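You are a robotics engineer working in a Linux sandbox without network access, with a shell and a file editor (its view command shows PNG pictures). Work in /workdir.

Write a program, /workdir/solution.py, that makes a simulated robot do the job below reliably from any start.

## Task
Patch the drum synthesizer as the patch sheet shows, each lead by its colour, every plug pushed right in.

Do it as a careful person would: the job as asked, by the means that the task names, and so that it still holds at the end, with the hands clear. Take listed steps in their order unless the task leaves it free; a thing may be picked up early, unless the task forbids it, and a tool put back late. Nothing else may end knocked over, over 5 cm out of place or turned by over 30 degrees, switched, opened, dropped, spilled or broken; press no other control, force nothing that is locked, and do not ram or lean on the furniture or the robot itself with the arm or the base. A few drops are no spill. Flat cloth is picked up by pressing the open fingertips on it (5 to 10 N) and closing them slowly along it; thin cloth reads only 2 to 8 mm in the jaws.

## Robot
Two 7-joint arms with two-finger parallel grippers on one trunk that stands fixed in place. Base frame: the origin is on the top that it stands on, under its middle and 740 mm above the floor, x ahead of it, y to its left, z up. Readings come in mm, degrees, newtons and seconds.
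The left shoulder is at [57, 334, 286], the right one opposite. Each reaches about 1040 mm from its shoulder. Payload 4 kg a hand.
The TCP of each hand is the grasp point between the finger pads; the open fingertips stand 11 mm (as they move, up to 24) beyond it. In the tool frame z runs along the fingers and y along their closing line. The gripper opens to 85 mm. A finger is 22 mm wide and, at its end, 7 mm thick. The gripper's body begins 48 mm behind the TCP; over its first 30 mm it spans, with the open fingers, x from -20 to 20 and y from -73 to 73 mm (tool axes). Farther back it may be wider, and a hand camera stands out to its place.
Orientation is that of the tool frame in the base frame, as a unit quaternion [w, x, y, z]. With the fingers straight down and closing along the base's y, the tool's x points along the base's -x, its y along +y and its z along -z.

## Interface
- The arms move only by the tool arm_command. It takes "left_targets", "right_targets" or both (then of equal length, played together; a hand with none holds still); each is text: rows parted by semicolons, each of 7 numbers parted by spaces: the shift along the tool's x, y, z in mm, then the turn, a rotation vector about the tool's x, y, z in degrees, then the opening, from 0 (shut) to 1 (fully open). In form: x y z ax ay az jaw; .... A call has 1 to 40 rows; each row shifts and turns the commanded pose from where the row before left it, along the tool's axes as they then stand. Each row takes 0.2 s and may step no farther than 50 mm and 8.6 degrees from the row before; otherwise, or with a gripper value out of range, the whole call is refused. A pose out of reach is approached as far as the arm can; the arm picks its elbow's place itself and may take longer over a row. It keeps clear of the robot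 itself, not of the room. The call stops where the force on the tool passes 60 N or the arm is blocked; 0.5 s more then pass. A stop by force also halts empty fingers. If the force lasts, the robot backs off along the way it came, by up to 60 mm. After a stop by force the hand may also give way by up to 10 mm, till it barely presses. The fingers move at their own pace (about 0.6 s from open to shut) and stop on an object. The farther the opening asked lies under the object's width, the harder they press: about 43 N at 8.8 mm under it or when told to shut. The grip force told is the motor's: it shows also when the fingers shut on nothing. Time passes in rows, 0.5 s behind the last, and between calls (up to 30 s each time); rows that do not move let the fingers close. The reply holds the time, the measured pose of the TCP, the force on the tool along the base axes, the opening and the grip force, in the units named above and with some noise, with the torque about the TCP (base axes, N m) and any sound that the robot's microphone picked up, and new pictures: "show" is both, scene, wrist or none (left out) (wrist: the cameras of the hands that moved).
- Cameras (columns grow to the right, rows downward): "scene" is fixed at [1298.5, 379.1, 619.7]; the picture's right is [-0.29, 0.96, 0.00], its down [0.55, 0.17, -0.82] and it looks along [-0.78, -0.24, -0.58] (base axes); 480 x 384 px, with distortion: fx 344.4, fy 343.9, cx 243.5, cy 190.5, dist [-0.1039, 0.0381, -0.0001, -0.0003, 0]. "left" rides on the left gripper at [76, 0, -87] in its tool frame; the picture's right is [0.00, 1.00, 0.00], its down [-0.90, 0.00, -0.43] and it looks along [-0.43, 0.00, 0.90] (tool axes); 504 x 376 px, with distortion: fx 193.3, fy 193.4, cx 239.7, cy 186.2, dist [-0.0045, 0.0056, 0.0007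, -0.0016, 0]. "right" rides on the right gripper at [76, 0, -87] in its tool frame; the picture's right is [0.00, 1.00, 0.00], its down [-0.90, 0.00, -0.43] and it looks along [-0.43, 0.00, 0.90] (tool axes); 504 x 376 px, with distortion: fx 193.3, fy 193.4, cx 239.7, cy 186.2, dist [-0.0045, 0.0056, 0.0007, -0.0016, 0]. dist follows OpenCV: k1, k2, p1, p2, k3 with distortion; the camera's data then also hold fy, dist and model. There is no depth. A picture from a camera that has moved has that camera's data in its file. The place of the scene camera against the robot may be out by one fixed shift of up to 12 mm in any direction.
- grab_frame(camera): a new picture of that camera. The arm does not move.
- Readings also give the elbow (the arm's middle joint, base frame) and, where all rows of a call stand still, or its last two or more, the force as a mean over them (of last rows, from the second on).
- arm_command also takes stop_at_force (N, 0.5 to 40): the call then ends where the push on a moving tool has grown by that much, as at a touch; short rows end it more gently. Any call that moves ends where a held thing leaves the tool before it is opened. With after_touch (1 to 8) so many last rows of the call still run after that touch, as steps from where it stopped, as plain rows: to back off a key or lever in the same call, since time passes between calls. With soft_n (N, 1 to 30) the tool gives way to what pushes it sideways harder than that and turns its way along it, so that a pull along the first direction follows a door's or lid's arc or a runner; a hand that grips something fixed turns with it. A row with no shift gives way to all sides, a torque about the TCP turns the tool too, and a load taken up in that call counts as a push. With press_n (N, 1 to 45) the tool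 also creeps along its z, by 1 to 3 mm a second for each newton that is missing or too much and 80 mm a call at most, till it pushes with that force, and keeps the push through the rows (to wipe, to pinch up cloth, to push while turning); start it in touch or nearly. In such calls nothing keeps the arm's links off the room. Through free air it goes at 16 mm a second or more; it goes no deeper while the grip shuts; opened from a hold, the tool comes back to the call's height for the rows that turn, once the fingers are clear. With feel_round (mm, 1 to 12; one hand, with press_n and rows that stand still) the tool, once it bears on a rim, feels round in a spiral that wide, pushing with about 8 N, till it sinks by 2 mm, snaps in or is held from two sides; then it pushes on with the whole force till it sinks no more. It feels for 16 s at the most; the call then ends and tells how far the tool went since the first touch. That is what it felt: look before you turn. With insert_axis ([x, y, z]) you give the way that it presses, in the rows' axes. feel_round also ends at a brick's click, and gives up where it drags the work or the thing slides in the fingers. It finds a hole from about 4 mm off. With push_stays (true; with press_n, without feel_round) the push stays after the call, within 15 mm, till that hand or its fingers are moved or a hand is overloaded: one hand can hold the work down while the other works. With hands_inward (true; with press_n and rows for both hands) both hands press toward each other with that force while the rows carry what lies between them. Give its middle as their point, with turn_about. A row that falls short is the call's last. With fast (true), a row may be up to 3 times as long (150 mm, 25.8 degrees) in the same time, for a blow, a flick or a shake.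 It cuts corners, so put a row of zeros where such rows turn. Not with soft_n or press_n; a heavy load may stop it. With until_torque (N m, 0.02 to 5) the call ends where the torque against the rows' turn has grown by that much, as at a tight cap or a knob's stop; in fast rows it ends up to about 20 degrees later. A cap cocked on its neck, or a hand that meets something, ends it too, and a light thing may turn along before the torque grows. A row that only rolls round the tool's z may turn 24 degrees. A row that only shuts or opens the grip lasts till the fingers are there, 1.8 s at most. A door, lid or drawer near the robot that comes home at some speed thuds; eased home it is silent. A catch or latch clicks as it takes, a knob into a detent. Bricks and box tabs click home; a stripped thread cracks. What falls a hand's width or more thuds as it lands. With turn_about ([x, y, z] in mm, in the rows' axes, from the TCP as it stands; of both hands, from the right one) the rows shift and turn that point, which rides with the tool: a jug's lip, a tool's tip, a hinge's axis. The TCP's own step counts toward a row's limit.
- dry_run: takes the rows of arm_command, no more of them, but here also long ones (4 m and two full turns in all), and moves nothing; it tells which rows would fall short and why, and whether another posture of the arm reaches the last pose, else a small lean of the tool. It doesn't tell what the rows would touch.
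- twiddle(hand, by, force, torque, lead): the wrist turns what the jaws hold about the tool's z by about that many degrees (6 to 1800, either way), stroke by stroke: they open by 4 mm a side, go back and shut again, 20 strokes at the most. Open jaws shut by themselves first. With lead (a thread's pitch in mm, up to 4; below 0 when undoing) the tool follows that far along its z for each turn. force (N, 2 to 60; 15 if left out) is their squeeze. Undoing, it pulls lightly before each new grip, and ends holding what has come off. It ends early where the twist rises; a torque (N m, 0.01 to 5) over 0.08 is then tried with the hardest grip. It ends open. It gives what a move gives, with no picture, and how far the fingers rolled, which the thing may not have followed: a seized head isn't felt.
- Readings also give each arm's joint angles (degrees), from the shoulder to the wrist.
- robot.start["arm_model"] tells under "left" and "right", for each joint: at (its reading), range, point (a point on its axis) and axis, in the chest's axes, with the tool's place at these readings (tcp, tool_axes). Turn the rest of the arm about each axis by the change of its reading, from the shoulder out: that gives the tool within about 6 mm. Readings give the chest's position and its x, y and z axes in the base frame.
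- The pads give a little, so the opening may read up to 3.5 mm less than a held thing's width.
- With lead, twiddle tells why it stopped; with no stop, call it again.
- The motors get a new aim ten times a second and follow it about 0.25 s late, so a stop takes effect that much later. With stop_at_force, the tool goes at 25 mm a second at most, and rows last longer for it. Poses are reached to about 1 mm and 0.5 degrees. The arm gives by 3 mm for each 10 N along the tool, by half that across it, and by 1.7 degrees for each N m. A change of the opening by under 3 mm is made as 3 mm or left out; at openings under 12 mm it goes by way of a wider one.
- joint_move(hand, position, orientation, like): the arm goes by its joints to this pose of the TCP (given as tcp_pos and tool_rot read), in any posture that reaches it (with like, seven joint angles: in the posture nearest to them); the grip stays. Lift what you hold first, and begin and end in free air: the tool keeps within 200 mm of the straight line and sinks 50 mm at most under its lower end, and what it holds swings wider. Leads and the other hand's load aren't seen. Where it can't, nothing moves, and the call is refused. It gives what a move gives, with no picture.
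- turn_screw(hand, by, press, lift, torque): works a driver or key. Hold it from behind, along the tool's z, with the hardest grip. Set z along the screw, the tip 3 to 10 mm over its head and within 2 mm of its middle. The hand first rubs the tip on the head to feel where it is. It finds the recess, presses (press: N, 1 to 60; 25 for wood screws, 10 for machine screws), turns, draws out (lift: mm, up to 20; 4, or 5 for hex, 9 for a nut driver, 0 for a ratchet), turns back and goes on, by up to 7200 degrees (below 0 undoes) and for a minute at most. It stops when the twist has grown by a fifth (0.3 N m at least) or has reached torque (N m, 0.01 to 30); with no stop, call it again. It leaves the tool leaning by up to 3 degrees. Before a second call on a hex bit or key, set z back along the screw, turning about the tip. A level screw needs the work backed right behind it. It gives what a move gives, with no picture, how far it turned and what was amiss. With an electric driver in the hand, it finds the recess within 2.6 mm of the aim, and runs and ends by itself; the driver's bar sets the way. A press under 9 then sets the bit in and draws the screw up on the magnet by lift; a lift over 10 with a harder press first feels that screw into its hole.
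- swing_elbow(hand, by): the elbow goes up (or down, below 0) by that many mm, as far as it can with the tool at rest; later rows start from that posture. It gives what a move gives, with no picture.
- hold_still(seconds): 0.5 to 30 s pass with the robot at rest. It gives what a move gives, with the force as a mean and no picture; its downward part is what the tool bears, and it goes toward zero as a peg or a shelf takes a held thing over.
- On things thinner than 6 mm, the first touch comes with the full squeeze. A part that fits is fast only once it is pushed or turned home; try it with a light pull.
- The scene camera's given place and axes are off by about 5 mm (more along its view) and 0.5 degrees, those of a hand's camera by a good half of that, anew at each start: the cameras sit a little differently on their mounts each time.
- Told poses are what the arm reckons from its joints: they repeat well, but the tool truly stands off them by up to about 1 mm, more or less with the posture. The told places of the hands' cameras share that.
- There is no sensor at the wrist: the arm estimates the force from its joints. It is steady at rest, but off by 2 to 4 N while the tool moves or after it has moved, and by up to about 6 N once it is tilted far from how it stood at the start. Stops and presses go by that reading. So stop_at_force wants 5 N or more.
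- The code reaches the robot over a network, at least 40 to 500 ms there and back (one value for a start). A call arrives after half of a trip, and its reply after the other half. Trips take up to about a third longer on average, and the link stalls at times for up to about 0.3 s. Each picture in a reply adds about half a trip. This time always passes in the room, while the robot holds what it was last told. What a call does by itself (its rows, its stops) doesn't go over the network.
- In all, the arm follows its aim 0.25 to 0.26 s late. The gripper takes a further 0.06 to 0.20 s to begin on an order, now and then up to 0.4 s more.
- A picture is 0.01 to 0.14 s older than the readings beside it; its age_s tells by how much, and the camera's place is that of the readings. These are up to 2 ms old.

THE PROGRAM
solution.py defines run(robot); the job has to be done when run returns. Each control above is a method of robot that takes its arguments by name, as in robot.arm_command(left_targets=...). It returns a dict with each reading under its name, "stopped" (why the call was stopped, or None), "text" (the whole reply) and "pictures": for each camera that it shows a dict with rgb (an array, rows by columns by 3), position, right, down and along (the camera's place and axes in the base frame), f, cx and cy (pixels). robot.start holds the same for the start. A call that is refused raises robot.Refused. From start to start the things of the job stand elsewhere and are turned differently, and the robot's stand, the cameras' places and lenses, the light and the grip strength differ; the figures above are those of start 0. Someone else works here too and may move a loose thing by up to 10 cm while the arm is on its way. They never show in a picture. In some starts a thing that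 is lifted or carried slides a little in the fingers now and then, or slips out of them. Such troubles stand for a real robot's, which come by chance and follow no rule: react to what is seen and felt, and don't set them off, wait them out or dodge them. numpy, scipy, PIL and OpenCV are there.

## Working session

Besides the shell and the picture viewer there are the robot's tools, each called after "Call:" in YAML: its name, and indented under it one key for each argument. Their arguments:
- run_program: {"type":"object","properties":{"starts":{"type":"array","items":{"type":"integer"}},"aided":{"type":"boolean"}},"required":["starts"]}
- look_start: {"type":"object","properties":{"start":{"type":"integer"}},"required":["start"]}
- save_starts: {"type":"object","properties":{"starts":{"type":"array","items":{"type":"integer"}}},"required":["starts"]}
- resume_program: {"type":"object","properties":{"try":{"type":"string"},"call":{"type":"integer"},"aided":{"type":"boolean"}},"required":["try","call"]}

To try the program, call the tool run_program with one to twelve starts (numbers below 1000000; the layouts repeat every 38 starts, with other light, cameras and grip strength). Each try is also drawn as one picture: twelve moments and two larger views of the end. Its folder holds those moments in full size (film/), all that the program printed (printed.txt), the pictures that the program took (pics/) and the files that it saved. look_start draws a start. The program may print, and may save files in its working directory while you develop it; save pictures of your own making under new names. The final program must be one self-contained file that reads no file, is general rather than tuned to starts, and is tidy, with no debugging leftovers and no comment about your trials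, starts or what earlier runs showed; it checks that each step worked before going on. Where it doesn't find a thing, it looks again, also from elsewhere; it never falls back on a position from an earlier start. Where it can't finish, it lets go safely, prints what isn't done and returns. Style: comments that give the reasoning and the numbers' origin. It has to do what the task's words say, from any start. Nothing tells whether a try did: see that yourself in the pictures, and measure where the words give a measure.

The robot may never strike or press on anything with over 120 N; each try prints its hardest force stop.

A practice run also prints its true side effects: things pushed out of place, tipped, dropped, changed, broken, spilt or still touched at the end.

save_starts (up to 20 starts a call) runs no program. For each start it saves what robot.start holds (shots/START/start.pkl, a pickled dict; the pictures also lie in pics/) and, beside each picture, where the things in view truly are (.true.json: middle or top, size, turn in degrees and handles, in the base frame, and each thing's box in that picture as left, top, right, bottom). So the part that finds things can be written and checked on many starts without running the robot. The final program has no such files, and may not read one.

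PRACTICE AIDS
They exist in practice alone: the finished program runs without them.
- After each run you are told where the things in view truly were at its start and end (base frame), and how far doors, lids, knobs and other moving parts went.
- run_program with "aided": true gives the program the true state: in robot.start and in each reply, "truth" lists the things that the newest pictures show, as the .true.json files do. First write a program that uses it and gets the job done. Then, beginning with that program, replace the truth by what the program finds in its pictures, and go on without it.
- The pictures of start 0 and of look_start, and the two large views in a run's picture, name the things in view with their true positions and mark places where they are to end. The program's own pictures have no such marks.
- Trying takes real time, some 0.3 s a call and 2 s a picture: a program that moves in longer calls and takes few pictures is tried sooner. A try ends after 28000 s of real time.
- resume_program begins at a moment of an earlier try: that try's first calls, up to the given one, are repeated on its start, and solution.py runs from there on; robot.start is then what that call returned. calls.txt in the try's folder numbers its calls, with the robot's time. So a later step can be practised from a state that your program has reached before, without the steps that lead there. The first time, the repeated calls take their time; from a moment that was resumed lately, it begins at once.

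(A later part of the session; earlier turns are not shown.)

```bash
cd /workdir && cat src/30_panel*
```

```text
# ---------------------------------------------------------------------------
# The synthesizer and its patch sheet. Both carry the same drawing; its sizes
# were measured in calibrated pictures. On the drawing u runs to the right and
# v to the front, from the first jack of the first module.
# ---------------------------------------------------------------------------

JACK_PITCH = np.array([56.0, 46.0])
JACKS = list(itertools.product(range(4), range(4)))     # (module, row)
KNOB_V = -47.0
PANEL_Z = 61.0                                          # a 50 mm case on an 11 mm board
BOARD_Z = 11.0
DRAWING_MIDDLE = np.array([84.0, 48.0])
MODULE_COLOURS = np.array([(238, 220, 178), (172, 190, 190), (235, 186, 146), (186, 196, 138)], np.float32)
MOUNT_ERROR = np.array([2.5, 2.5, 4.5, 0.3, 0.3, 0.3])  # as the interface tells them
POSTURE_ERROR = np.repeat([0.6, 0.12], 3)
SHEET_SCALE = 1.08
SHEET_LEAN = 30.0
SHEET_EDGES = ((-48.0, -114.0), (378.0, 191.0))         # an A3 page, in mm from its first jack


def drawing(u, v, frame):
    """The panel's coloured modules, jacks and knobs inside a frame of one colour."""
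    module = np.clip(np.round(u / JACK_PITCH[0]), 0, 3)
    row = np.clip(np.round(v / JACK_PITCH[1]), 0, 3)
    du = u - module * JACK_PITCH[0]
    image = MODULE_COLOURS[module.astype(int)]
    image[np.hypot(du, v - row * JACK_PITCH[1]) < 5.5] = 70
    image[np.hypot(du, v - KNOB_V) < 10.5] = 50
    off = np.maximum(np.abs(u - DRAWING_MIDDLE[0]) - 112, np.abs(v - DRAWING_MIDDLE[1]) - 116)
    image[off > 0] = 50
    image[off > 6] = frame
    return image, (off < 11).astype(np.float32)


def tints(rgb):
    """Log brightness and two log colour ratios: a cast only shifts these."""
    r, g, b = np.moveaxis(np.log(rgb + 12.0), -1, 0)
    return np.stack([(r + g + b) / 6, (r - b) * 2, (g - (r + b) / 2) * 4], -1).astype(np.float32)


def hue(rgb):
    """Two log colour ratios, which shade hardly changes."""
    return tints(np.asarray(rgb, np.float32))[..., 1:] / np.float32((2, 3))


def without_leads(view):
    """A balanced view with only the panel's own pale hues left, for the leads' strong ones would drown them."""
    own = np.vstack([hue(MODULE_COLOURS), (0, 0)])
    pale = np.linalg.norm(hue(view.rgb)[..., None, :] - own, axis=-1).min(-1) < 0.2
    view = copy.copy(view)
    view.seen = view.seen * cv2.erode(np.float32(pale), np.ones((3, 3)))
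    return view


def likeness(image, template, mask):
    """Normalised correlation of a masked colour template at every place."""
    n = mask.sum()
    template = (template - np.tensordot(mask, template, 2) / n) * mask[..., None]
    power = cv2.matchTemplate((image * image).sum(2), mask, cv2.TM_CCORR)
    for channel in cv2.split(image):
        power -= cv2.matchTemplate(channel, mask, cv2.TM_CCORR) ** 2 / n
    match = cv2.matchTemplate(image, template.astype(np.float32), cv2.TM_CCORR)
    return match / np.sqrt(np.maximum(power, n * 0.02) * (template ** 2).sum())


def peak(scores):
    """The highest value and its column and row, to a fraction of a cell."""
    j, i = np.unravel_index(scores.argmax(), scores.shape)
    place = np.array([i, j], float)
    for k, line in enumerate((scores[j, max(i - 1, 0):i + 2], scores[max(j - 1, 0):j + 2, i])):
        if len(line) == 3:
            place[k] += (line[0] - line[2]) / (2 * (line[0] + line[2] - 2 * line[1]) - 1e-9)
    return scores[j, i], place


class Panel:
    """Where the synthesizer stands."""

    def __init__(self, origin, yaw):
        self.origin, self.yaw = np.array(origin, float), yaw
        self.right, self.front = heading(yaw), heading(yaw - 90)

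    def place(self, u, v, z=None):
        p = self.origin + u * self.right + v * self.front
        return p if z is None else np.array([p[0], p[1], z])

    def jack(self, jack):
        return self.place(*JACK_PITCH * jack)

    def grid(self, us, vs):
        return plane_grid(self.origin, self.right, self.front, us, vs)

    def local(self, points):
        """Points as u, v and the height over the table."""
        return (points - self.origin * (1, 1, 0)) @ np.array([self.right, self.front, UP]).T

    @property
    def middle(self):
        return self.place(*DRAWING_MIDDLE)

    @staticmethod
    def around(middle, yaw):
        return Panel(middle - Panel(np.zeros(3), yaw).middle, yaw)

    def moved(self, shift, swing):
        return Panel.around(self.middle + (*shift, 0), self.yaw + swing)


def search_panel(view, middle, reach, yaws, cell):
    """Looks for the panel in a top view of its plane; gives a score and a Panel."""
    n = int(175 / cell)
    span = np.arange(-int(reach / cell) - n, int(reach / cell) + n + 1) * cell
    grid = plane_grid(np.array([*middle[:2], PANEL_Z]), heading(0), heading(90), span, span)
    image = tints(view.sample(view.rgb, grid))
    seen = view.sample(view.seen, grid) > 0.5
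    if not seen.any():
        return 0.0, None
    image[~seen] = image[seen].mean(0)
    offsets = plane_grid(np.zeros(3), heading(0), heading(90), *[np.arange(-n, n + 1) * cell] * 2)
    best = 0.0, None
    for yaw in yaws:
        right, front = heading(yaw), heading(yaw - 90)
        template, mask = drawing(offsets @ right + DRAWING_MIDDLE[0], offsets @ front + DRAWING_MIDDLE[1], 50)
        score, place = peak(likeness(image, tints(cv2.GaussianBlur(template, (0, 0), 0.8)), mask))
        if score > best[0]:
            best = score, Panel.around(grid[n, n] + (*place * cell, 0), yaw)
    return best


def spot_jacks(view, panel, reach, jacks=JACKS):
    """The pixels of the empty jacks that lie within reach of where they should."""
    cell, half = 0.5, 10.0
    span = np.arange(-half - reach, half + reach + cell / 2, cell)
    n = int(round(reach / cell))
    offsets = plane_grid(np.zeros(3), heading(0), heading(90), span[n:-n], span[n:-n])
    r = np.linalg.norm(offsets, axis=2)
    sides = [np.float32((r < half) & (offsets @ heading(yaw) < 4)) for yaw in range(0, 360, 45)]
    grey = view.rgb.mean(2)
    found = {}
    for jack in jacks:
        centre = panel.jack(jack)
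        grid = plane_grid(centre, panel.right, panel.front, span, span)
        if view.sample(view.seen, grid[n:-n, n:-n]).min() < 0.5:
            continue
        # A 7 mm hole in a grey 15 mm ring, blurred as the camera's pixels blur it.
        ring = np.select([r < 3.5, r < 7.5], [0.0, 0.55], 1.0).astype(np.float32)
        pixels = view.project([centre, centre + panel.right, centre + panel.front])
        blur = np.clip(0.8 / cell / np.linalg.norm(pixels[1:] - pixels[0], axis=1), 0.7, 6)
        ring = cv2.GaussianBlur(ring, (0, 0), blur[0], sigmaY=blur[1])
        # Where a cord passes beside the jack, that side is left out and the rest must match better.
        for masks, least in (([None], 0.85), (sides, 0.94)):
            scores = [cv2.matchTemplate(view.sample(grey, grid), ring, cv2.TM_CCOEFF_NORMED, mask=mask)
                      for mask in masks]
            score, place = peak(np.nan_to_num(scores, posinf=0, neginf=0).max(0))
            du, dv = place * cell - reach
            if score > least and max(abs(du), abs(dv)) < reach - cell:
                found[jack] = view.project(centre + du * panel.right + dv * panel.front)
                break
    return found


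def jack_misses(view, panel, jacks):
    """In units of the 0.25 pixels to which a jack is found."""
    return (view.project([panel.jack(j) for j in jacks]) - list(jacks.values())).ravel() / 0.25


def adjust(panel, sightings, mount_error=np.zeros(6)):
    """Fits the panel's pose to the jacks seen in views, and with it the camera's
    mount, by as much as that may be off.

    Each view may be off a little by itself, since the arm stands off its told
    pose. Gives the panel, the mount's change and the rms miss in pixels.
    """
    spread = np.r_[10.0, 10.0, 2.0, mount_error, np.tile(POSTURE_ERROR, len(sightings))]

    def unpack(offsets):
        x = offsets * spread
        return panel.moved(x[:2], x[2]), x[3:9], x[9:].reshape(-1, 6)

    def misses(offsets):
        trial, mount, postures = unpack(offsets)
        for (view, _), posture in zip(sightings, postures):
            view.correct(mount + posture)
        return np.concatenate([jack_misses(view, trial, jacks) for view, jacks in sightings] + [offsets])

    best = least_squares(misses, spread * 0, loss='soft_l1').x
    return *unpack(best)[:2], 0.25 * np.sqrt(np.mean(misses(best)[:-len(spread)] ** 2))


def white_balance(views, face):
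    """The gains that give the modules on the panel or the sheet their own colours.
    Glare only adds light, so the darker half of the samples is used."""
    steps = np.arange(4)
    grid = face.grid(np.add.outer(steps * JACK_PITCH[0], (-18, 18)).ravel(), steps * JACK_PITCH[1])
    ratios = np.vstack([(view.sample(view.rgb, grid) / np.repeat(MODULE_COLOURS, 2, 0))
                        [view.sample(view.seen, grid) > 0.5] for view in views])
    if len(ratios) < 8:
        return np.ones(3, np.float32)
    level = ratios.mean(1)
    return (1 / np.median(ratios[level <= np.median(level)], 0)).astype(np.float32)


class Sheet:
    """Where the patch sheet stands: its first jack, its turn and its lean."""

    def __init__(self, origin, yaw, lean):
        self.origin, self.yaw, self.lean = np.array(origin, float), yaw, lean
        self.right = heading(yaw)
        self.down = heading(yaw - 90) * np.sin(np.radians(lean)) - UP * np.cos(np.radians(lean))
        self.normal = np.cross(self.down, self.right)

    def grid(self, us, vs):
        return plane_grid(self.origin, self.right * SHEET_SCALE, self.down * SHEET_SCALE, us, vs)

    @property
    def corners(self):
        return plane_grid(self.origin, self.right, self.down, *zip(*SHEET_EDGES)).reshape(-1, 3)

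    def distance(self, points):
        """From the page, and from the stand that fills the wedge behind it."""
        (left, top), (right, bottom) = SHEET_EDGES
        local = (points - self.origin) @ np.array([self.right, self.down, self.normal]).T
        depth = 5 + np.clip(local[..., 1] - top, 0, None) * np.tan(np.radians(self.lean))
        local[..., 2] = np.where(local[..., 2] < 0, np.minimum(local[..., 2] + depth, 0), local[..., 2])
        return box_distance(local, (left, top, -1), (right, bottom + 20, 1))


def search_sheet(view, panel):
    """Looks for the sheet, which stands on the table behind the synthesizer."""
    cell = 4.0
    us, vs = np.arange(-44, 213, cell), np.arange(-80, 177, cell)
    template, mask = drawing(*np.meshgrid(us, vs), (225, 205, 185))
    template = tints(cv2.GaussianBlur(template, (0, 0), 0.8))
    # The dots, which differ from patch to patch, are left out of the match.
    for jack in JACKS:
        mask[np.hypot(*np.meshgrid(us - jack[0] * JACK_PITCH[0], vs - jack[1] * JACK_PITCH[1])) < 13] = 0
    image = tints(view.rgb)
    best = 0.0, None
    wide, tall = np.arange(-500, 400, cell), np.arange(-120, 217, cell)
    height = SHEET_EDGES[1][1] * np.cos(np.radians(SHEET_LEAN))
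    for swing, v in itertools.product(range(-24, 25, 4), range(-400, -150, 15)):
        sheet = Sheet(panel.place(-200, v, height), panel.yaw + swing, SHEET_LEAN)
        score, place = peak(likeness(view.sample(image, sheet.grid(wide, tall)), template, mask))
        if score > best[0]:
            du, dv = place * cell + (wide[0] - us[0], tall[0] - vs[0])
            best = score, Sheet(sheet.grid([du], [dv])[0, 0], sheet.yaw, sheet.lean)
    if best[1] is None:
        return best

    def unlike(x):
        return -likeness(view.sample(image, Sheet(x[:3], *x[3:]).grid(us, vs)), template, mask)[0, 0]

    x = np.r_[best[1].origin, best[1].yaw, best[1].lean]
    fit = minimize(unlike, x, method='Nelder-Mead', options=dict(
        initial_simplex=np.vstack([x, x + np.diag([6, 6, 6, 3, 3])]), xatol=0.2, fatol=1e-4))
    return -fit.fun, Sheet(fit.x[:3], *fit.x[3:])
```

```bash
cd /workdir && cat src/40_leads* src/50_room*
```

```text
# ---------------------------------------------------------------------------
# The leads. A plug is a chrome pin, a coloured barrel and a black strain
# relief; sizes and colours were measured in calibrated, balanced pictures.
# ---------------------------------------------------------------------------

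PIN, BARREL, RELIEF = 30.0, 28.0, 10.0
PIN_RADIUS, RADIUS, RELIEF_RADIUS = 3.1, 7.0, 4.4
LEAD_COLOURS = {'red': (195, 62, 52), 'blue': (50, 80, 150), 'yellow': (240, 195, 45),
                'green': (55, 125, 55), 'purple': (110, 55, 150), 'white': (235, 228, 212)}
WOOD, DARK_WOOD, BOARD_COLOUR = (180, 135, 80), (90, 50, 30), (120, 97, 78)


class Plug(namedtuple('Plug', 'middle axis')):
    """The middle of the barrel and the direction of the pin."""

    @property
    def tip(self):
        return self.middle + self.axis * (BARREL / 2 + PIN)

    @property
    def tail(self):
        return self.middle - self.axis * (BARREL / 2 + RELIEF)

    def in_tool(self, p, R):
        return Plug((self.middle - p) @ R, self.axis @ R)

    def in_base(self, p, R):
        return Plug(p + R @ self.middle, R @ self.axis)

    @property
    def lowest(self):
        """The height of the lowest point: of the tip, or of a rim of the barrel."""
        rise = self.axis[..., 2]
        rim = -BARREL / 2 * np.abs(rise) - RADIUS * np.sqrt(1 - rise ** 2)
        return self.middle[..., 2] + np.minimum(rim, (BARREL / 2 + PIN - PIN_RADIUS) * rise - PIN_RADIUS)

    def distance(self, points):
        end = self.axis * (BARREL / 2 - RADIUS / 2)
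        return np.minimum(segment_distance(points, self.middle - end, self.middle + end) - RADIUS,
                          segment_distance(points, self.tail, self.tip) - PIN_RADIUS)


class Find(namedtuple('Find', 'score plug view')):
    """What may be a loose plug. One in clear view scores 4 to 6, anything else under 3.8."""

    @property
    def sure(self):
        return self.score > 3.8


def ramp(value, none, full):
    return np.clip((value - none) / (full - none), 0, 1)


def colourness(rgb, colour):
    """From 0 to 1, how much nearer each pixel is to a lead's colour than to any other."""
    rivals = [value for name, value in LEAD_COLOURS.items() if name != colour] + [WOOD, DARK_WOOD]
    if colour != 'white':
        rivals += [BOARD_COLOUR, *MODULE_COLOURS]
    hues = hue(rgb)
    own, *others = [np.linalg.norm(hues - hue(value), axis=-1) for value in [LEAD_COLOURS[colour]] + rivals]
    share = ramp(np.min(others, 0) - own, -0.3, 0.3)
    return share * ramp(rgb.mean(-1), 90, 160) if colour == 'white' else share


def darkness(rgb):
    return ramp(rgb.max(-1), 120, 60)


def read_patch(view, sheet):
    """The two jacks of each colour, from the dots on the sheet's drawing."""
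    span = np.arange(-7.0, 7.5)
    disc = np.hypot(*np.meshgrid(span, span)) <= 7
    rgb = view.rgb * white_balance([view], sheet)
    patch = {}
    for jack in JACKS:
        grid = sheet.grid(span + jack[0] * JACK_PITCH[0], span + jack[1] * JACK_PITCH[1])
        if view.sample(view.seen, grid).min() < 0.5:
            raise Trouble('a part of the sheet is hidden')
        # Another lead's line may cross a dot, but covers less than half of it.
        dot = view.sample(rgb, grid)
        share, colour = max((colourness(dot, colour)[disc].mean(), colour) for colour in LEAD_COLOURS)
        if share > (0.7 if colour == 'white' else 0.4):
            patch.setdefault(colour, []).append(jack)
    if not patch or any(len(jacks) != 2 for jacks in patch.values()):
        raise Trouble('the dots on the sheet do not pair up')
    return patch


def plug_layers(view, colour):
    """A picture prepared for Outlines: its log colours; and how much a pixel or one beside
    it has the colour, how dark it is, whether it is seen, and how much it has the colour itself."""
    own = colourness(view.rgb, colour)
    return (np.dstack([np.log(view.rgb + 25), view.seen]),
            np.dstack([cv2.dilate(own, np.ones((3, 3))), darkness(view.rgb), view.seen, own]))


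class Outlines:
    """Many poses of a plug, and how well one picture bears each of them out."""

    def __init__(self, view, layers, plugs):
        self.view, self.layers, self.plugs = view, layers, plugs
        sight = plugs.middle - view.position
        self.pixel = np.linalg.norm(sight, axis=1)[:, None, None] / view.lens['f']
        self.sight = unit(sight)[:, None]
        self.side = unit(np.cross(plugs.axis[:, None], self.sight))
        self.ahead = np.cross(self.sight, self.side)        # along the axis as the picture shows it
        self.near = np.cross(plugs.axis[:, None], self.side)

    def at(self, along, across=0.0):
        along, across = (a.ravel()[:, None] for a in np.broadcast_arrays(along, across))
        return self.plugs.middle[:, None] + along * self.plugs.axis[:, None] + across * self.side

    def arc(self, toward, degrees, count):
        angles = np.radians(np.linspace(-degrees, degrees, count))[:, None]
        return np.sin(angles) * self.side + np.cos(angles) * toward

    def contrast(self, points, outward):
        """How much the picture changes across an outline, and whether it is seen there."""
        inner, outer = (self.view.sample(self.layers[0], points + outward * self.pixel * k) for k in (-0.9, 0.9))
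        step = inner[..., :3] - outer[..., :3]
        # A change of colour tells more than one of brightness, which shadows make too.
        return np.linalg.norm(step - 0.6 * step.mean(-1, keepdims=True), axis=-1), inner[..., 3] * outer[..., 3]

    def relief(self):
        return self.view.sample(self.layers[1], self.at(-BARREL / 2 - np.linspace(4, RELIEF - 2, 3), [[-1], [1]]))

    def lying(self):
        """The features of a loose plug: its outline, its barrel's colour and its dark relief.
        Each counts above 0 where it is there, below 0 where it is not, and 0 where it is hidden."""
        def edge(points, outward, coloured):
            step, seen = self.contrast(points, outward)
            weight = 0.25 + 0.75 * self.view.sample(self.layers[1], points)[..., 0] if coloured else 1.0
            return np.mean((weight * step / (step + 0.18) - 0.25) * seen, 1)

        half, features = BARREL / 2, []
        facing = np.sum(self.plugs.axis[:, None] * self.sight, 2, keepdims=True)
        for sign, neck in ((-1, RELIEF_RADIUS), (1, PIN_RADIUS)):
            # On an end that faces the camera, the colour goes on to the pin or relief.
            rim = self.arc(self.near, 45, 5) * np.where(sign * facing < 0, neck, RADIUS)
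            features += [
                edge(self.at(np.linspace(2 - half, half - 2, 9), sign * RADIUS), sign * self.side, True),
                edge(self.at(sign * half) + rim, sign * self.ahead, True),
                edge(self.at(half + np.linspace(3, PIN - 4, 9), sign * PIN_RADIUS), sign * self.side, False)]
        fill = self.view.sample(self.layers[1], self.at(np.linspace(3 - half, half - 3, 6), [[-3.5], [3.5]]))
        relief = self.relief()
        return np.array(features + [np.mean((fill[..., 0] - 0.6) * fill[..., 2], 1),
                                    np.mean((relief[..., 1] - 0.6) * relief[..., 2], 1)])

    def held(self):
        """The score of a plug in the fingers. Their shade spoils its colour, so only edges count;
        the barrel's rims and the pin's round end tell how far it has slid and turned."""
        def edge(points, outward):
            step, _ = self.contrast(points, outward)
            return np.mean(step / (step + 0.15), 1)

        half, tip = BARREL / 2, self.arc(self.ahead, 70, 9)
        score = self.relief()[..., 1].mean(1) + edge(self.at(half + PIN - PIN_RADIUS) + tip * PIN_RADIUS, tip)
        for along, degrees, radius in ((half, 60, RADIUS), (-half, 45, RADIUS), (-half, 40, RELIEF_RADIUS)):
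            score += edge(self.at(along) + self.arc(self.near, degrees, 7) * radius, self.ahead)
        for sign in (-1, 1):
            score += 0.5 * edge(self.at(np.linspace(2 - half, half - 2, 9), sign * RADIUS), self.side)
            score += edge(self.at(half + np.linspace(8, PIN - 4, 9), sign * PIN_RADIUS), self.side)
        return score

    def standing(self):
        """The score of a plug in a jack, by the outlines that tell its height: its foot and its shoulder."""
        def edge(points, outward):
            step, seen = self.contrast(points, outward)
            own = self.view.sample(self.layers[1], points - 1.2 * outward * self.pixel)[..., 3]
            return np.mean(own * step / (step + 0.25) * seen, 1)

        foot, shoulder, relief = self.at(BARREL / 2), self.at(-BARREL / 2), self.relief()
        return (edge(foot + self.arc(self.near, 60, 7) * RADIUS, self.ahead)
                + edge(shoulder + self.arc(self.near, 40, 5) * RELIEF_RADIUS, -self.ahead)
                + 0.5 * edge(shoulder + self.arc(-self.near, 75, 6)[:, [0, 1, 4, 5]] * RADIUS, -self.ahead)
                + 0.5 * np.mean(relief[..., 1] * relief[..., 2], 1))


def best_near(guess, frame, spread, score, count):
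    """The plug near a guess that scores best, as a batch of one.

    frame holds three directions: along the guess, and two across it. spread
    tells how far the guess may be off along them (mm), and how far it may point
    off toward the last two (degrees). Ever narrower clouds of poses are tried,
    each drawn round the best of the one before. score is given their offsets
    too, in units of the spread.
    """
    def plugs(x):
        return Plug(guess.middle + x[:, :3] @ frame, unit(guess.axis + np.radians(x[:, 3:]) @ frame[1:]))

    random = np.random.default_rng(0)
    mean, cover = np.zeros(5), np.diag(np.square(spread))
    for share in (1, 2.5, 4, 5, 5, 7, 7, 7, 7):
        x = random.multivariate_normal(mean, cover, int(count / share))
        best = x[np.argsort(score(plugs(x), x / spread))[-30:]]
        mean, cover = best.mean(0), 1.3 * np.cov(best.T) + 0.1 * cover
    return plugs(mean[None])


def fit_plug(views, colour, guess, frame, spread, ground=None):
    """The loose plug near a guess that the views bear out best, and the evidence in each.
    Where the height of the ground is given, a plug that rests on it is preferred."""
    layers = [plug_layers(view, colour) for view in views]

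    def evidence(plugs):
        return np.array([Outlines(view, layer, plugs).lying() for view, layer in zip(views, layers)])

    def score(plugs, offsets):
        over = 0 if ground is None else plugs.lowest - ground
        return (evidence(plugs).sum((0, 1)) - 0.02 * np.sum(offsets ** 2, 1)
                - np.maximum(-0.15 * over, 0.04 * np.minimum(over, 8)))

    best = best_near(guess, frame, spread, score, 1500)
    return Plug(best.middle[0], best.axis[0]), evidence(best)[..., 0]


def fit_held(views, colour, guess):
    """The plug in the fingers, from views in the tool frame.

    Flat pads let it slide and turn between them, but hardly across them. It
    mostly sits as it was taken, yet a pull on its cord can turn it far.
    """
    layers = [plug_layers(view, colour) for view in views]
    closing = np.array([0.0, 1.0, 0.0])

    def score(plugs, offsets):
        return (np.mean([Outlines(view, layer, plugs).held() for view, layer in zip(views, layers)], 0)
                - 0.06 * np.sum(np.log1p(offsets ** 2 * (2, 2, 4, 2, 20)), 1))

    frame = np.array([guess.axis, closing, np.cross(guess.axis, closing)])
    best = best_near(guess, frame, (4, 1.1, 2.7, 2, 11), score, 5000)
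    return Plug(best.middle[0], best.axis[0])


def convincing(evidence, least):
    """A plug in clear view scores 2 to 3; a cord, a print or a shadow mostly under 1.2."""
    return evidence.sum() > least and evidence[-2] > 0.1


def level_frame(plug):
    """Along a plug, level across it, and up across it."""
    side = unit(np.cross(UP, plug.axis))
    return np.array([plug.axis, side, np.cross(plug.axis, side)])


def locate_plug(views, colour, guess, ground):
    """A loose plug, and the evidence in each view, from a guess that fits the first one.

    A single view hardly shows how near a plug is, or how far its cord lifts its tail.
    """
    sight = unit(guess.middle - views[0].position)
    side = unit(np.cross(sight, guess.axis))
    frame = np.array([np.cross(side, sight), side, sight])
    floor = ground(guess.middle)
    plug, evidence = fit_plug(views, colour, guess, frame, (2, 2, 10, 5, 15), floor)
    if len(views) > 1:
        plug, evidence = fit_plug(views, colour, plug, frame, (1.5, 1, 3, 3, 6), floor)
    return plug._replace(middle=plug.middle + UP * max(floor - plug.lowest, 0)), evidence


def search_plugs(view, colour, ground, lowest=0.0):
    """The plugs of a colour that lie in one picture on ground of at least a height, as Finds.

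    A filter shaped like a plug is run over a top view, which is laid on the
    heights that ground gives. Its peaks are then put to the test of locate_plug.
    """
    cell = 2.0
    span = np.arange(-150, 151) * cell
    grid = plane_grid(view.position * (1, 1, 0), heading(0), heading(90), span, span)
    grid[..., 2] = ground(grid) + RADIUS
    seen = view.sample(view.seen, grid)
    own = view.sample(colourness(view.rgb, colour), grid) * seen
    dark = view.sample(darkness(view.rgb), grid) * seen
    offsets = plane_grid(np.zeros(3), heading(0), heading(90), *[np.arange(-22, 23) * cell] * 2)

    def area(yaw, first, last, inner, outer):
        along, across = offsets @ heading(yaw), np.abs(offsets @ heading(yaw + 90))
        mask = (along >= first) & (along <= last) & (across >= inner) & (across <= outer)
        return mask.astype(np.float32) / mask.sum()

    yaws, half, scores = np.arange(0, 360, 10), BARREL / 2, []
    for yaw in yaws:
        barrel = area(yaw, 2 - half, half - 2, 0, RADIUS - 1.5)
        flanks = area(yaw, -half, half, RADIUS + 2, RADIUS + 7)
        relief = area(yaw, -half - RELIEF + 1, -half - 2, 0, 2.5)
        pin = area(yaw, half + 2, half + 20, 0, 2.5)
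        cord = area(yaw, -half - RELIEF - 16, -half - RELIEF - 2, 0, 2)
        scores.append(cv2.filter2D(own, -1, barrel - 0.7 * flanks - 0.3 * relief + 0.3 * cord)
                      + cv2.filter2D(dark, -1, 0.5 * relief - 0.25 * pin - 0.25 * flanks))
    score, direction = np.max(scores, 0), yaws[np.argmax(scores, 0)]
    peaks = np.argwhere((score == cv2.dilate(score, np.ones((7, 7)))) & (score > 0.8) & (grid[..., 2] > lowest))
    # The pale edges of the sheet pass for white more easily, and the panel's modules even more so.
    handicap = 0 if colour != 'white' else 1.5 if lowest else 0.9
    finds = []
    for at in sorted(map(tuple, peaks), key=lambda at: -score[at])[:5]:
        plug, evidence = locate_plug([view], colour, Plug(grid[at], heading(direction[at])), ground)
        if convincing(evidence[0], 1.1) and all(np.linalg.norm(plug.middle - find.plug.middle) > 10 for find in finds):
            finds.append(Find(2 * score[at] + evidence.sum() - handicap, plug, view))
    return sorted(finds, key=lambda find: -find.score)


# ---------------------------------------------------------------------------
# What the hand has to keep clear of, and the poses that follow from it
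# ---------------------------------------------------------------------------

CASE = ((-40.0, -73.0, 0.0), (208.0, 168.0, PANEL_Z))           # u, v, height
BOARD = ((-373.0, -109.0, -20.0), (225.0, 202.0, BOARD_Z))
KNOBS = ((-12.0, KNOB_V - 12, 0.0), (180.0, KNOB_V + 12, PANEL_Z + 17))
CORD = 390.0                        # its length between the plugs
RELEASE_OPENING = 20.0              # the fingers pass a barrel, a 5 mm cord does not pass between
DEEP_BITE, FLAT_BITE = 9.0, 6.3     # how far the fingers reach past a plug's axis; the ground allows the second


class Room:
    """The synthesizer, the sheet, and the plugs as they were last seen."""

    def __init__(self, panel):
        self.panel = panel
        self.board = panel          # the board stays, should the synthesizer shift on it
        self.sheet = None
        self.seated = {}            # jack: the colour of the plug that stands in it
        self.lying = {}             # colour: plugs

    def standing(self, jack):
        return Plug(self.panel.jack(jack) + UP * BARREL / 2, -UP)

    def anchors(self, colour):
        """Where a lead's cord leaves its seated plugs."""
        return [self.standing(jack).tail for jack in self.seated if self.seated[jack] == colour]

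    def block(self, box):
        return np.array([self.panel.place(*corner) for corner in itertools.product(*zip(*box))])

    def ground(self, points):
        over = [box_distance(frame.local(points) * (1, 1, 0), *box) <= 0
                for frame, box in ((self.panel, CASE), (self.board, BOARD))]
        return np.select(over, [PANEL_Z, BOARD_Z], 0.0)

    def gap(self, points, besides=None, nudge=0.0):
        """The least distance from the points to anything but one plug, less a margin
        for how well its place is known. The fingers may all but touch the ground,
        and may push loose plugs aside by the nudge."""
        if (points[:, 2] < self.ground(points) + 0.2).any():
            return -np.inf
        local = self.panel.local(points)
        gaps = [box_distance(local, *KNOBS) - 6, np.linalg.norm(points[:, :2], axis=1) - 90]    # the trunk
        if besides is None or self.ground(besides.middle) < PANEL_Z:
            gaps.append(box_distance(local, *CASE) - 4)
        if self.sheet:
            gaps.append(self.sheet.distance(points) - 25)
        low = points[points[:, 2] < PANEL_Z + 60]
        if len(low):
            gaps += [self.standing(jack).distance(low) - 1 for jack in self.seated]
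            gaps += [plug.distance(low) - 1 + nudge for plug in itertools.chain(*self.lying.values())
                     if besides is None or np.linalg.norm(plug.middle - besides.middle) > 10]
        return min(gap.min() for gap in gaps)

    def clear(self, poses, opening, besides=None, nudge=0.0):
        return all(self.gap(pose.to_base(hand_points(round(opening))), besides, nudge) > 0 for pose in poses)

    def arm_gap(self, shoulder, elbow, wrist):
        """From the sheet to the arm's links, which are about 95 mm thick, less a margin."""
        if self.sheet is None:
            return np.inf
        return min(self.sheet.distance(np.linspace(shoulder, elbow, 20)).min() - 60,
                   self.sheet.distance(np.linspace(elbow, wrist, 12)).min() - 65)

    def cord_clearance(self, pose):
        """From the cords, which leave the seated plugs straight up for some 40 mm."""
        points = pose.to_base(hand_points(round(RELEASE_OPENING)))
        tails = [self.standing(jack).tail for jack in self.seated]
        return min([segment_distance(points, tail, tail + UP * 40).min() for tail in tails] + [15.0])

    def among_loops(self, pose):
        """Whether a finished lead's cord is long enough to pass round a part of the hand."""
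        points = pose.to_base(np.vstack(hand_parts(RELEASE_OPENING)))
        loops = [ends for ends in map(self.anchors, set(self.seated.values())) if len(ends) == 2]
        return any(np.linalg.norm(points[:, None] - ends, axis=2).sum(1).min() < CORD for ends in loops)


# The parts that a plug can be held by: their place along it, and their thickness.
HANDLES = {'barrel': (0.0, 2 * RADIUS), 'relief': (-BARREL / 2 - 13, 2 * RELIEF_RADIUS),
           'pin': (BARREL / 2 + 16, 2 * PIN_RADIUS)}


class Grasp(namedtuple('Grasp', 'lean skew flipped handle bite', defaults=(0, False, 'barrel', DEEP_BITE))):
    """A way to take a plug.

    The hand leans back over the cord, so that it need not lie flat when the
    plug is upright; flipped, it leans over the pin. A skew swings the hand away
    from a wall, and the closing pads then turn the plug into line with them.
    """

    @property
    def opening(self):
        return HANDLES[self.handle][1] + 10 + abs(self.skew) / 5

    def pose(self, plug):
        ahead = (-1 if self.flipped else 1) * plug.axis @ turn(UP * self.skew).T
        up = level_frame(Plug(plug.middle, ahead))[2]
        # The finger's upper corner stays 6 mm short of the barrel's front.
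        back = min(2 * HALF_FINGER * np.cos(np.radians(self.lean)) - BARREL / 2 + 6, HALF_FINGER)
        corner = plug.middle + HANDLES[self.handle][0] * plug.axis - back * ahead - self.bite * up
        return Pose.placing((-HALF_FINGER, 0, fingertip(2 * RADIUS)), corner,
                            yaw_of(ahead), self.lean + np.degrees(np.arcsin(ahead[2])))

    def deepest(self, plug, ground):
        """The same grasp with as deep a bite as the ground allows, which keeps the plug from turning."""
        deep = self._replace(bite=DEEP_BITE)
        corners = deep.pose(plug).to_base([(x, y * self.opening, fingertip(2 * RADIUS))
                                           for x in (-HALF_FINGER, HALF_FINGER) for y in (-0.8, 0.8)])
        lack = np.max(ground(corners) + RADIUS - FLAT_BITE - corners[:, 2])
        return deep._replace(bite=DEEP_BITE - max(lack, 0) / level_frame(plug)[2, 2])

    def held(self):
        """The plug in the tool frame, once the fingers have shut."""
        plug = Plug(np.zeros(3), heading(0))
        pose = self._replace(skew=0).pose(plug)
        return plug.in_tool(pose.p, pose.R)


def upright(held, tip, yaw):
    """The pose that holds a plug pin down, with its tip at a place."""
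    return Pose.placing(held.tip, tip, yaw, np.degrees(np.arctan2(held.axis[2], held.axis[0])) - 90)


def winding(path, anchor):
    """How far a held lead's cord, which starts out behind the hand, ends up wound round it."""
    angles = [yaw_of(anchor - pose.p) - pose.yaw - 180 for pose in trace(path)]
    return abs(np.unwrap([wrap(angles[0]), *angles], period=360)[-1])
```

```bash
cd /workdir && sed -n 1,420p src/60_job.py
```

```text
# ---------------------------------------------------------------------------
# The job
# ---------------------------------------------------------------------------

HIGH_Z = 400.0                      # a move by the joints, which may sink by 50, stays clear here
CLEAR_Z = 325.0                     # here the fingertips pass over a loop that stands upright
CARRY_Z = 190.0                     # lower, so that the lead's other plug is dragged less
HOVER = 80.0                        # a pin this far over the panel shows above most cords
LOOK_OPENING = 50.0
PRESS_OPENING = 10.5                # the fingers pass the relief and bear on the barrel's shoulder
ENTRY_PUSH = 12.0                   # N; more would turn the plug in the fingers where it misses
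HOME_PUSH, HARDEST_PUSH = 45.0, 55.0    # N; the most that press_n gives, and just under the arm's own stop
GIVE = np.array([0.15, 0.15, 0.3])  # mm per N of a hand that points down, as the interface tells
DETENT = 16.0                       # the depth at which the jack's spring meets the pin
PROUD = 2.0                         # a cord under the barrel leaves it 4 mm proud


class Job:
    """The arm nearer to the synthesizer does the work; the other one stands aside."""

    def __init__(self, robot):
        self.robot = robot
        readings = dict(robot.start)
        self.hand, self.idle = (Arm(robot, name, readings) for name in ('left', 'right'))
        self.room = None
        self.patch = {}             # colour: its two jacks
        self.whereabouts = {}       # colour: where to look first for its loose plugs
        self.tried = []             # where a plug was reached for, and by which of its parts
        self.setbacks = Counter()   # colour: the steps that seated no plug
        self.entry_yaws = {}        # jack: the turn of the hand that entered its plug
        self.home = {}              # jack: how proud its plug felt, once it was right in
        self.holding = None         # the colour and the grasp of the plug in the fingers

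    @property
    def panel(self):
        return self.room.panel

    @property
    def front(self):
        return self.panel.yaw - 90

    def open_jacks(self, colour):
        return [jack for jack in self.patch[colour] if jack not in self.room.seated]

    # ----- getting about -----

    def move(self, *poses, step=48.0):
        """Follows a path: by feel where a pull on a cord would drag the synthesizer."""
        hand = self.hand
        path = trace([hand.pose, *map(hand.unwound, poses)], step, 8.0)
        tethered = self.holding and self.room.anchors(self.holding[0])
        risky = [bool(tethered) or self.room.among_loops(pose) for pose in [hand.pose, *path]]
        for by_feel, legs in itertools.groupby(zip(path, risky, risky[1:]), lambda leg: leg[1] or leg[2]):
            stretch = [leg[0] for leg in legs]
            if not by_feel:
                hand.go(*stretch)
            elif not hand.feel(*stretch):
                raise Snag('something holds the hand back')

    def ease(self, pose):
        """By how much the arm stays short of straight, and clear of the sheet."""
        return min(self.hand.spare_reach(pose), self.room.arm_gap(*self.hand.joints(pose)))

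    def route(self, goal, height, via=()):
        """A clear way up, across and down that the arm can follow, or None."""
        hand = self.hand
        stops = [hand.pose, *map(hand.unwound, [*via, goal])]
        for z in height + np.arange(4) * 60:
            path = [hand.drawn_in(stop.at_height(z)) if stop.p[2] < z else stop for stop in stops] + stops[-1:]
            if self.room.clear(trace([hand.pose, *path], 30, 10)[1:], hand.opening, nudge=RADIUS):
                return path if hand.reaches(*path) else None
        return None

    def come_down(self, path):
        """Follows a route with the elbow raised for its last leg, to pass over the sheet."""
        self.move(*path[:-1])
        for pose in trace(path[-2:], 90):
            self.hand.lift_elbow()
            self.move(pose)

    def empty_route(self, goal):
        """An empty hand goes over the loops rather than through them."""
        middle = trace([self.hand.pose, self.hand.unwound(goal)])
        crossing = any(self.room.among_loops(pose.at_height(max(pose.p[2], CARRY_Z))) for pose in middle[2:-2])
        return crossing and self.route(goal, CLEAR_Z) or self.route(goal, CARRY_Z - 40)

    def way_up(self):
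        """A path to above the loops. Where a joint is at its end, the hand has to turn as it
        rises; over a far jack it has to lean toward the robot and draw back."""
        hand, here = self.hand, self.hand.pose
        out = heading(hand.outward(here.p))
        leaning = np.clip(here.pitch + 25 * np.sign(out @ heading(here.yaw)), -40, 60)
        for swing, back, pitch in itertools.product((0, 30, -30), (0, 30, 60, 100, 150), (here.pitch, leaning)):
            top = Pose(here.at_height(max(CLEAR_Z, here.p[2] + 30)).p - out * back, here.yaw + swing, pitch)
            low = Pose(here.p + UP * 30, here.yaw + swing / 3, here.pitch + (pitch - here.pitch) / 3)
            if hand.spare_reach(top) > -10 and self.room.clear([top], hand.opening) and hand.reaches(low, top):
                return low, top
        return here.moved(UP * 30), hand.drawn_in(here.at_height(max(CLEAR_Z, here.p[2] + 30)))

    def withdraw(self):
        """Rises out of the cords. One that has caught is given slack and shaken off."""
        hand = self.hand
        for swing, tilt in ((40, -20), (-80, 35), (90, -35), (-120, 20), (70, 0)):
            try:
                return self.move(*self.way_up())
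            except Snag:
                if not hand.stopped_by_force:
                    raise Trouble('the arm cannot rise in this posture') from None
                here = hand.pose
                slack = here.moved(0.3 * (self.panel.middle - here.p)).at_height(max(here.p[2] - 50, PANEL_Z + 75))
                note('  hooked', here.p, hand.force)
                hand.feel(slack, slack._replace(yaw=here.yaw + swing, pitch=np.clip(here.pitch + tilt, -35, 35)))
        self.move(*self.way_up())

    def look_from(self, *stands):
        """A picture from the first place, yaw and pitch of the camera that can be reached, or None."""
        if self.hand.contorted:
            self.recover()
        self.hand.opening = FULL_OPENING
        for stand in stands:
            pose = Pose.placing(CAMERA, *stand)
            if self.ease(pose) > 0 and (path := self.empty_route(pose)):
                self.come_down(path)
                return self.hand.picture()
        return None

    # ----- the survey -----

    def scene(self):
        view = View('scene', self.robot.grab_frame(camera='scene')['pictures']['scene'])
        view.hide(self.hand.parts() + self.idle.parts())
        return view

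    def find_panel(self, view):
        """Finds the synthesizer roughly, and brings one arm over it and the other out of the way."""
        _, panel = search_panel(view, (500, 0), 600, range(0, 360, 4), 4)
        if panel is None:
            raise Trouble('the synthesizer is not in view')
        self.room = Room(panel)
        self.hand, self.idle = sorted((self.hand, self.idle),
                                      key=lambda arm: np.linalg.norm(arm.shoulder - panel.middle))
        aside = self.idle.shoulder + (420, 220 * np.sign(self.idle.shoulder[1]), 120)
        self.idle.call(self.idle.rows_along([self.idle.pose._replace(p=aside)]))
        if not self.hand.unfold(Pose.placing(CAMERA, panel.place(50, 60, 400), self.front - 90, 15)):
            raise Trouble('the synthesizer is out of reach')

    def calibrate(self):
        """Fixes the panel's pose and the camera's mount from views at several angles."""
        hand, side = self.hand, self.front - 90
        view = self.look_from((self.panel.place(84, 60, 290), side, 15))
        score, panel = search_panel(view or hand.picture(), self.panel.middle, 130, self.panel.yaw + np.arange(-12, 12.1), 2)
        if score < 0.4:
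            raise Trouble('the synthesizer is not where it seemed to be')
        self.room = Room(panel)
        views = [view, self.look_from((panel.place(-50, 60, 230), side, -20)),
                 self.look_from((panel.place(84, 40, 270), self.front, 20))]
        views = [view for view in views if view]
        for reach in (8, 3.5):
            sightings = [(view, jacks) for view in views if len(jacks := spot_jacks(view, panel, reach)) >= 4]
            if len(sightings) < 2:
                raise Trouble('the jacks were seen in too few pictures')
            panel, mount, miss = adjust(panel, sightings, MOUNT_ERROR)
        if miss > 0.6:
            raise Trouble('the pictures of the panel do not agree')
        self.room = Room(panel)
        hand.mount, hand.gains = hand.mount + mount, hand.gains * white_balance(views, panel)
        note('panel', score, panel.origin, panel.yaw, mount, miss)

    def read_sheet(self):
        looks = [functools.partial(self.look_from, (self.panel.place(u, 0, z), self.front, -25))
                 for u, z in ((-220, 380), (-170, 340))]
        for look in (looks[0], self.scene, looks[1], self.scene):
            view = look()
            score, sheet = search_sheet(view, self.panel) if view else (0, None)
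            if score > 0.5:
                with contextlib.suppress(Trouble):
                    self.room.sheet, self.patch = sheet, read_patch(view, sheet)
                    return
        raise Trouble('the patch sheet could not be read')

    def survey(self):
        view = View('scene', self.robot.start['pictures']['scene'])
        for attempt in range(3):
            for arm in (self.hand, self.idle):
                # Even after the 50 mm that a move by the joints may sink, this is above the sheet.
                arm.call(arm.rows_along([arm.pose.at_height(max(arm.p[2], 380 + 40 * attempt))]))
            try:
                self.find_panel(self.scene() if attempt else view)
                self.calibrate()
                return self.read_sheet()
            except Trouble:
                note('survey', _why())
                if attempt == 2:
                    raise

    def follow_panel(self, view, target=None):
        """Sets the panel right by its empty jacks, for it may have been shifted; tells whether it could.

        Three jacks fix it anywhere. Two will do where it stands as before or where its modules
        are seen, and so will the one aimed at, if that has not moved.
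        """
        empty = [jack for jack in JACKS if jack not in self.room.seated]

        def sightings():
            near = spot_jacks(view, self.panel, 4, empty)
            yield self.panel, near, 3
            yield self.panel, spot_jacks(view, self.panel, 12, empty), 3
            yield self.panel, near, 1 if target in near else 2
            yaws = self.panel.yaw + np.arange(-40, 41, 2)
            if found := search_panel(without_leads(view), self.panel.middle, 130, yaws, 3)[1]:
                yield found, spot_jacks(view, found, 8, empty), 2

        for guess, jacks, least in sightings():
            if len(jacks) >= least:
                panel, _, miss = adjust(guess, [(view, jacks)])
                note('  follow', len(jacks), target in jacks, self.room.board.local(panel.middle)[:2] - DRAWING_MIDDLE, panel.yaw - self.room.board.yaw, miss)
                if miss < 0.6:
                    self.room.panel = panel
                    return True
        note('  follow failed')
        return False

    # ----- finding plugs -----

    def plugs_in(self, view, colour):
        """What may be loose plugs of a colour, beside the synthesizer or on it."""
        room = self.room
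        view.hide([room.sheet.corners, room.block(KNOBS)])
        view.hide([room.block(((u - 9, v - 9, PANEL_Z), (u + 9, v + 9, PANEL_Z + BARREL + RELIEF)))
                   for u, v in (JACK_PITCH * jack for jack in room.seated)])
        beside = copy.copy(view)
        beside.seen = view.seen.copy()
        beside.hide([room.block(CASE)])
        finds = search_plugs(beside, colour, room.ground)
        return finds if finds and finds[0].sure else finds + search_plugs(view, colour, room.ground, PANEL_Z)

    def overlook(self, u, v):
        """A picture from above a place. A far place needs a hand that leans back more."""
        return self.look_from(*[(self.panel.place(u, v - pitch - 25, 280), self.front, pitch) for pitch in (20, 35, 50)])

    def look_across(self, plug):
        """A picture of a plug's side, which shows how it slopes; best from away from the case."""
        side = level_frame(plug)[1]
        sights = [sign * side * 150 - UP * height for height in (220, 270) for sign in (1, -1)]
        sights.sort(key=lambda sight: -sight[2] - np.linalg.norm((plug.middle - sight - self.panel.middle)[:2]) / 10)
        # The camera looks 25 degrees behind the fingers, which hide the picture's lower part.
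        return self.look_from(*[
            (plug.middle - sight, self.front, np.degrees(np.arctan2(sight @ self.panel.front, -sight[2])) + 15)
            for sight in sights])

    def take_stock(self):
        """Notes where the leads lie, from a picture on each side of the synthesizer."""
        for place in ((330, 0), (-200, 110)):
            if view := self.overlook(*place):
                view.hide([self.room.block(CASE)])
                for colour in self.patch:
                    known = self.room.lying.setdefault(colour, [])
                    if len(known) < 2:
                        known += [find.plug for find in self.plugs_in(view, colour) if find.sure][:2 - len(known)]
        self.whereabouts = {colour: np.mean([plug.middle for plug in plugs], 0)
                            for colour, plugs in self.room.lying.items() if plugs}
        note('stock', {c: [self.panel.local(p.middle)[:2].round().tolist() for p in P] for c, P in self.room.lying.items()})

    def confirm(self, colour, finds):
        """Measures finds with a second picture; gives the plugs that are sure, or that both pictures bear out."""
        views = [view for view in (finds[0].view, self.look_across(finds[0].plug)) if view]
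        fits = [locate_plug(views, colour, find.plug, self.room.ground) for find in finds]
        note('  seen', colour, [(round(float(f.score), 1), self.panel.local(p.middle).round(), round(wrap(yaw_of(p.axis) - self.front)), round(np.degrees(np.arcsin(-p.axis[2]))), e.sum(1)) for f, (p, e) in zip(finds, fits)])
        return [plug for find, (plug, evidence) in zip(finds, fits) if find.sure or convincing(evidence.mean(0), 1.2)]

    def find(self, colour):
        """Looks for the loose plugs of a lead, first where they last were. What is doubtful has to wait."""
        self.room.lying[colour] = []
        middle = self.panel.local(self.whereabouts.get(colour, self.panel.middle))[:2]
        places = [(-170, 110), (330, 20), (84, 70), (-170, -30), (330, -130), (300, 150), (84, 190), (-330, 110)]
        places.sort(key=lambda place: np.linalg.norm(place - middle))
        # A seated lead has drawn its other plug nearer.
        places.insert(0, np.clip(middle, (-150 if self.room.anchors(colour) else -230, -130), (340, 150)))
        doubtful = []
        for place in places:
            view = self.overlook(*place)
            finds = self.plugs_in(view, colour) if view else []
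            if sure := [find for find in finds if find.sure]:
                return self.confirm(colour, sure[:len(self.open_jacks(colour))])
            doubtful += finds
        for find in sorted(doubtful, key=lambda find: 0.5 * self.tries_at(find.plug.middle) - find.score)[:6]:
            if plugs := self.confirm(colour, [find]):
                return plugs
        raise Trouble(f'no loose {colour} plug is in sight')

    # ----- taking and laying down -----

    def fitting(self, grasps, plug, least_bite, nudge=0.0):
        """The grasps in which the hand can come straight down onto a plug.
        With leave to nudge other plugs, the arm may use up some of its margins too."""
        room = self.room
        for grasp in grasps:
            grasp = grasp.deepest(plug, room.ground)
            pose = grasp.pose(plug)
            hover = pose.moved(UP * 60)
            if (grasp.bite >= least_bite and min(self.ease(pose), self.ease(hover)) > -1.5 * nudge
                    and room.clear(trace([hover, pose], 10)[::-1], grasp.opening, plug, nudge)
                    and room.clear([hover], LOOK_OPENING, plug)):
                yield grasp

    def yaws_for(self, held, jack, source):
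        """The turns of the hand in which it can enter a plug, best first.

        The hand has to lean toward the robot to reach, but its last joint ends
        short of straight toward it. With a lead's second plug it stays on the side
        that this comes from, or it would be wound into the cord. With the first it
        takes the left, to which it turns least from the way that leads are laid out:
        the longer turn would draw the cord, and the other plug, behind the case.
        """
        place = self.panel.jack(jack)
        side = source - place if self.room.anchors(self.colour_of(jack)) else -self.panel.right
        outward, ranked = self.hand.outward(place), []
        for sign, swing in itertools.product((-1, 1), range(80, 160, 15)):
            pose = upright(held, place - UP * (DETENT + 5), outward + sign * swing)
            if self.room.clear([pose], RELEASE_OPENING, nudge=RADIUS):
                turning = abs(sign * swing - wrap(yaw_of(side) - outward))
                ranked.append((abs(swing - 120) + 0.4 * turning - 3 * self.room.cord_clearance(pose), pose.yaw))
        return [yaw for _, yaw in sorted(ranked)]

    def direct_grasps(self, plug, jack, nudge):
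        """The grasps from which a plug can go into its jack, best first."""
        grasps = [Grasp(lean, skew) for lean in (63, 58, 53, 48, 44) for skew in (0, 10, -10, 20, -20, 28, -28)]
        grasps.sort(key=lambda grasp: abs(grasp.skew) - 1.5 * grasp.lean)
        return (grasp for grasp in self.fitting(grasps, plug, 5.5, nudge)
                if self.yaws_for(grasp.held(), jack, plug.middle))

    def staging_grasps(self, plug, handle, nudge):
        """The grasps that will do to lay a plug elsewhere."""
        grasps = [Grasp(lean, skew, flipped, handle) for lean in (0, 20, 40)[:3 if handle == 'barrel' else 2]
                  for flipped in (False, True) for skew in (0, 15, -15, 28, -28)]
        grasps.sort(key=lambda grasp: abs(grasp.skew) + abs(grasp.lean - 20) / 4)
        return self.fitting(grasps, plug, 2.5, nudge)

    def tries_at(self, place, way=None):
        return sum(np.linalg.norm(place - where) < 20 for where, how in self.tried if way in (None, how))

    def plan(self, plugs, jack):
        """Chooses a plug, whether it goes straight to the jack, a grasp, and the way there.

        A plug that lies badly is laid elsewhere first, by whichever part of it
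        is free. What has been tried at one place comes last there.
        """
        ways = [('direct', 0), ('direct', 2.5)] + [(handle, nudge) for nudge in (0, 3, 7) for handle in HANDLES]
        choices = sorted(itertools.product(ways, plugs), key=lambda choice: self.tries_at(choice[1].middle, choice[0][0]))
        self.hand.opening = LOOK_OPENING
        for (way, nudge), plug in choices:
            grasps = self.direct_grasps(plug, jack, nudge) if way == 'direct' else self.staging_grasps(plug, way, nudge)
            grasps = deque(itertools.islice(grasps, 10))
            grasps.rotate(-3 * self.tries_at(plug.middle, way))
            for grasp in grasps:
                pose = grasp.pose(plug)
                path = self.empty_route(pose.moved(UP * 60))
                # A few degrees are kept in hand for what the last look may change.
                if path and self.hand.reaches(*path, *[pose._replace(yaw=pose.yaw + swing) for swing in (-6, 6)]):
                    self.tried.append((plug.middle, way))
                    note('  plan', way, nudge, grasp)
                    return plug, way == 'direct', grasp, path
        raise Trouble('no plug can be taken')

    def take(self, colour, plug, grasp, path):
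        """Goes over a plug, looks again in case it was moved, and takes it up; gives the bite."""
        hand, room = self.hand, self.room
        self.come_down(path)
        seen, evidence = fit_plug([hand.picture()], colour, plug, level_frame(plug), (3, 3, 0.1, 5, 0.1))
        note('take', colour, self.panel.local(seen.middle), seen.axis * 100, seen.middle - plug.middle, evidence.sum(1))
        if not convincing(evidence[0], 0.8):
            raise Trouble('the plug is no longer where it was')
        room.lying[colour] = [seen if other is plug else other for other in room.lying[colour]]
        grasp = grasp.deepest(seen, room.ground)
        pose = grasp.pose(seen)
        if room.gap(pose.to_base(hand_points(round(grasp.opening))), seen, 2 * RADIUS) < -3:
            raise Trouble('there is no room for the hand')
        hand.opening = grasp.opening
        self.move(pose.moved(UP * 45), pose.moved(UP * 24), step=20)
        hand.feel(pose, step=5)
        grasp = grasp._replace(bite=grasp.bite - (hand.p - pose.p)[2])
        if grasp.bite < 1:
            raise Trouble('the hand did not get down')
        hand.set_fingers(0)
        note('  grip', hand.width, hand.reading('finger_force'), grasp.bite, hand.p - pose.p, hand.force)
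        self.holding = colour, grasp
        room.lying[colour] = []
        self.check_grip()
        self.move(hand.pose.moved(UP * 70), step=25)
        self.check_grip()
        return grasp.bite

    def gripping(self):
        """Beside a thin part the fingers may have caught the barrel's end, which will do."""
        return HANDLES[self.holding[1].handle][1] - 2.5 < self.hand.width < 2 * RADIUS + 2.5

    def check_grip(self):
        if not self.gripping():
            self.whereabouts[self.holding[0]] = self.hand.p
            self.let_go()
            raise Trouble('the plug is not in the fingers')

    def let_go(self):
        self.hand.set_fingers(max(self.hand.width + 6, RELEASE_OPENING))
        self.holding = None

    def slacken(self, path):
        """Goes back a little along a path on which the held lead has caught."""
        self.check_grip()
        self.hand.feel(self.hand.pose.moved(unit((path[0].p - self.hand.p) * (1, 1, 0) + UP) * 30))

    def free_spots(self, colour):
        """Places to lay a plug of a lead, best near the hand and where it came from, and not yet tried."""
        room, anchors, spots = self.room, self.room.anchors(colour), []
        for u, v in itertools.product((-150, -175, -200, -230, -260, 310, 340, 375), range(-60, 160, 30)):
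            place = self.panel.place(u, v)
            # A seated lead draws its plug back and turns it, unless it points away already.
            axis = unit((place - anchors[0]) * (1, 1, 0)) if anchors else self.panel.front
```

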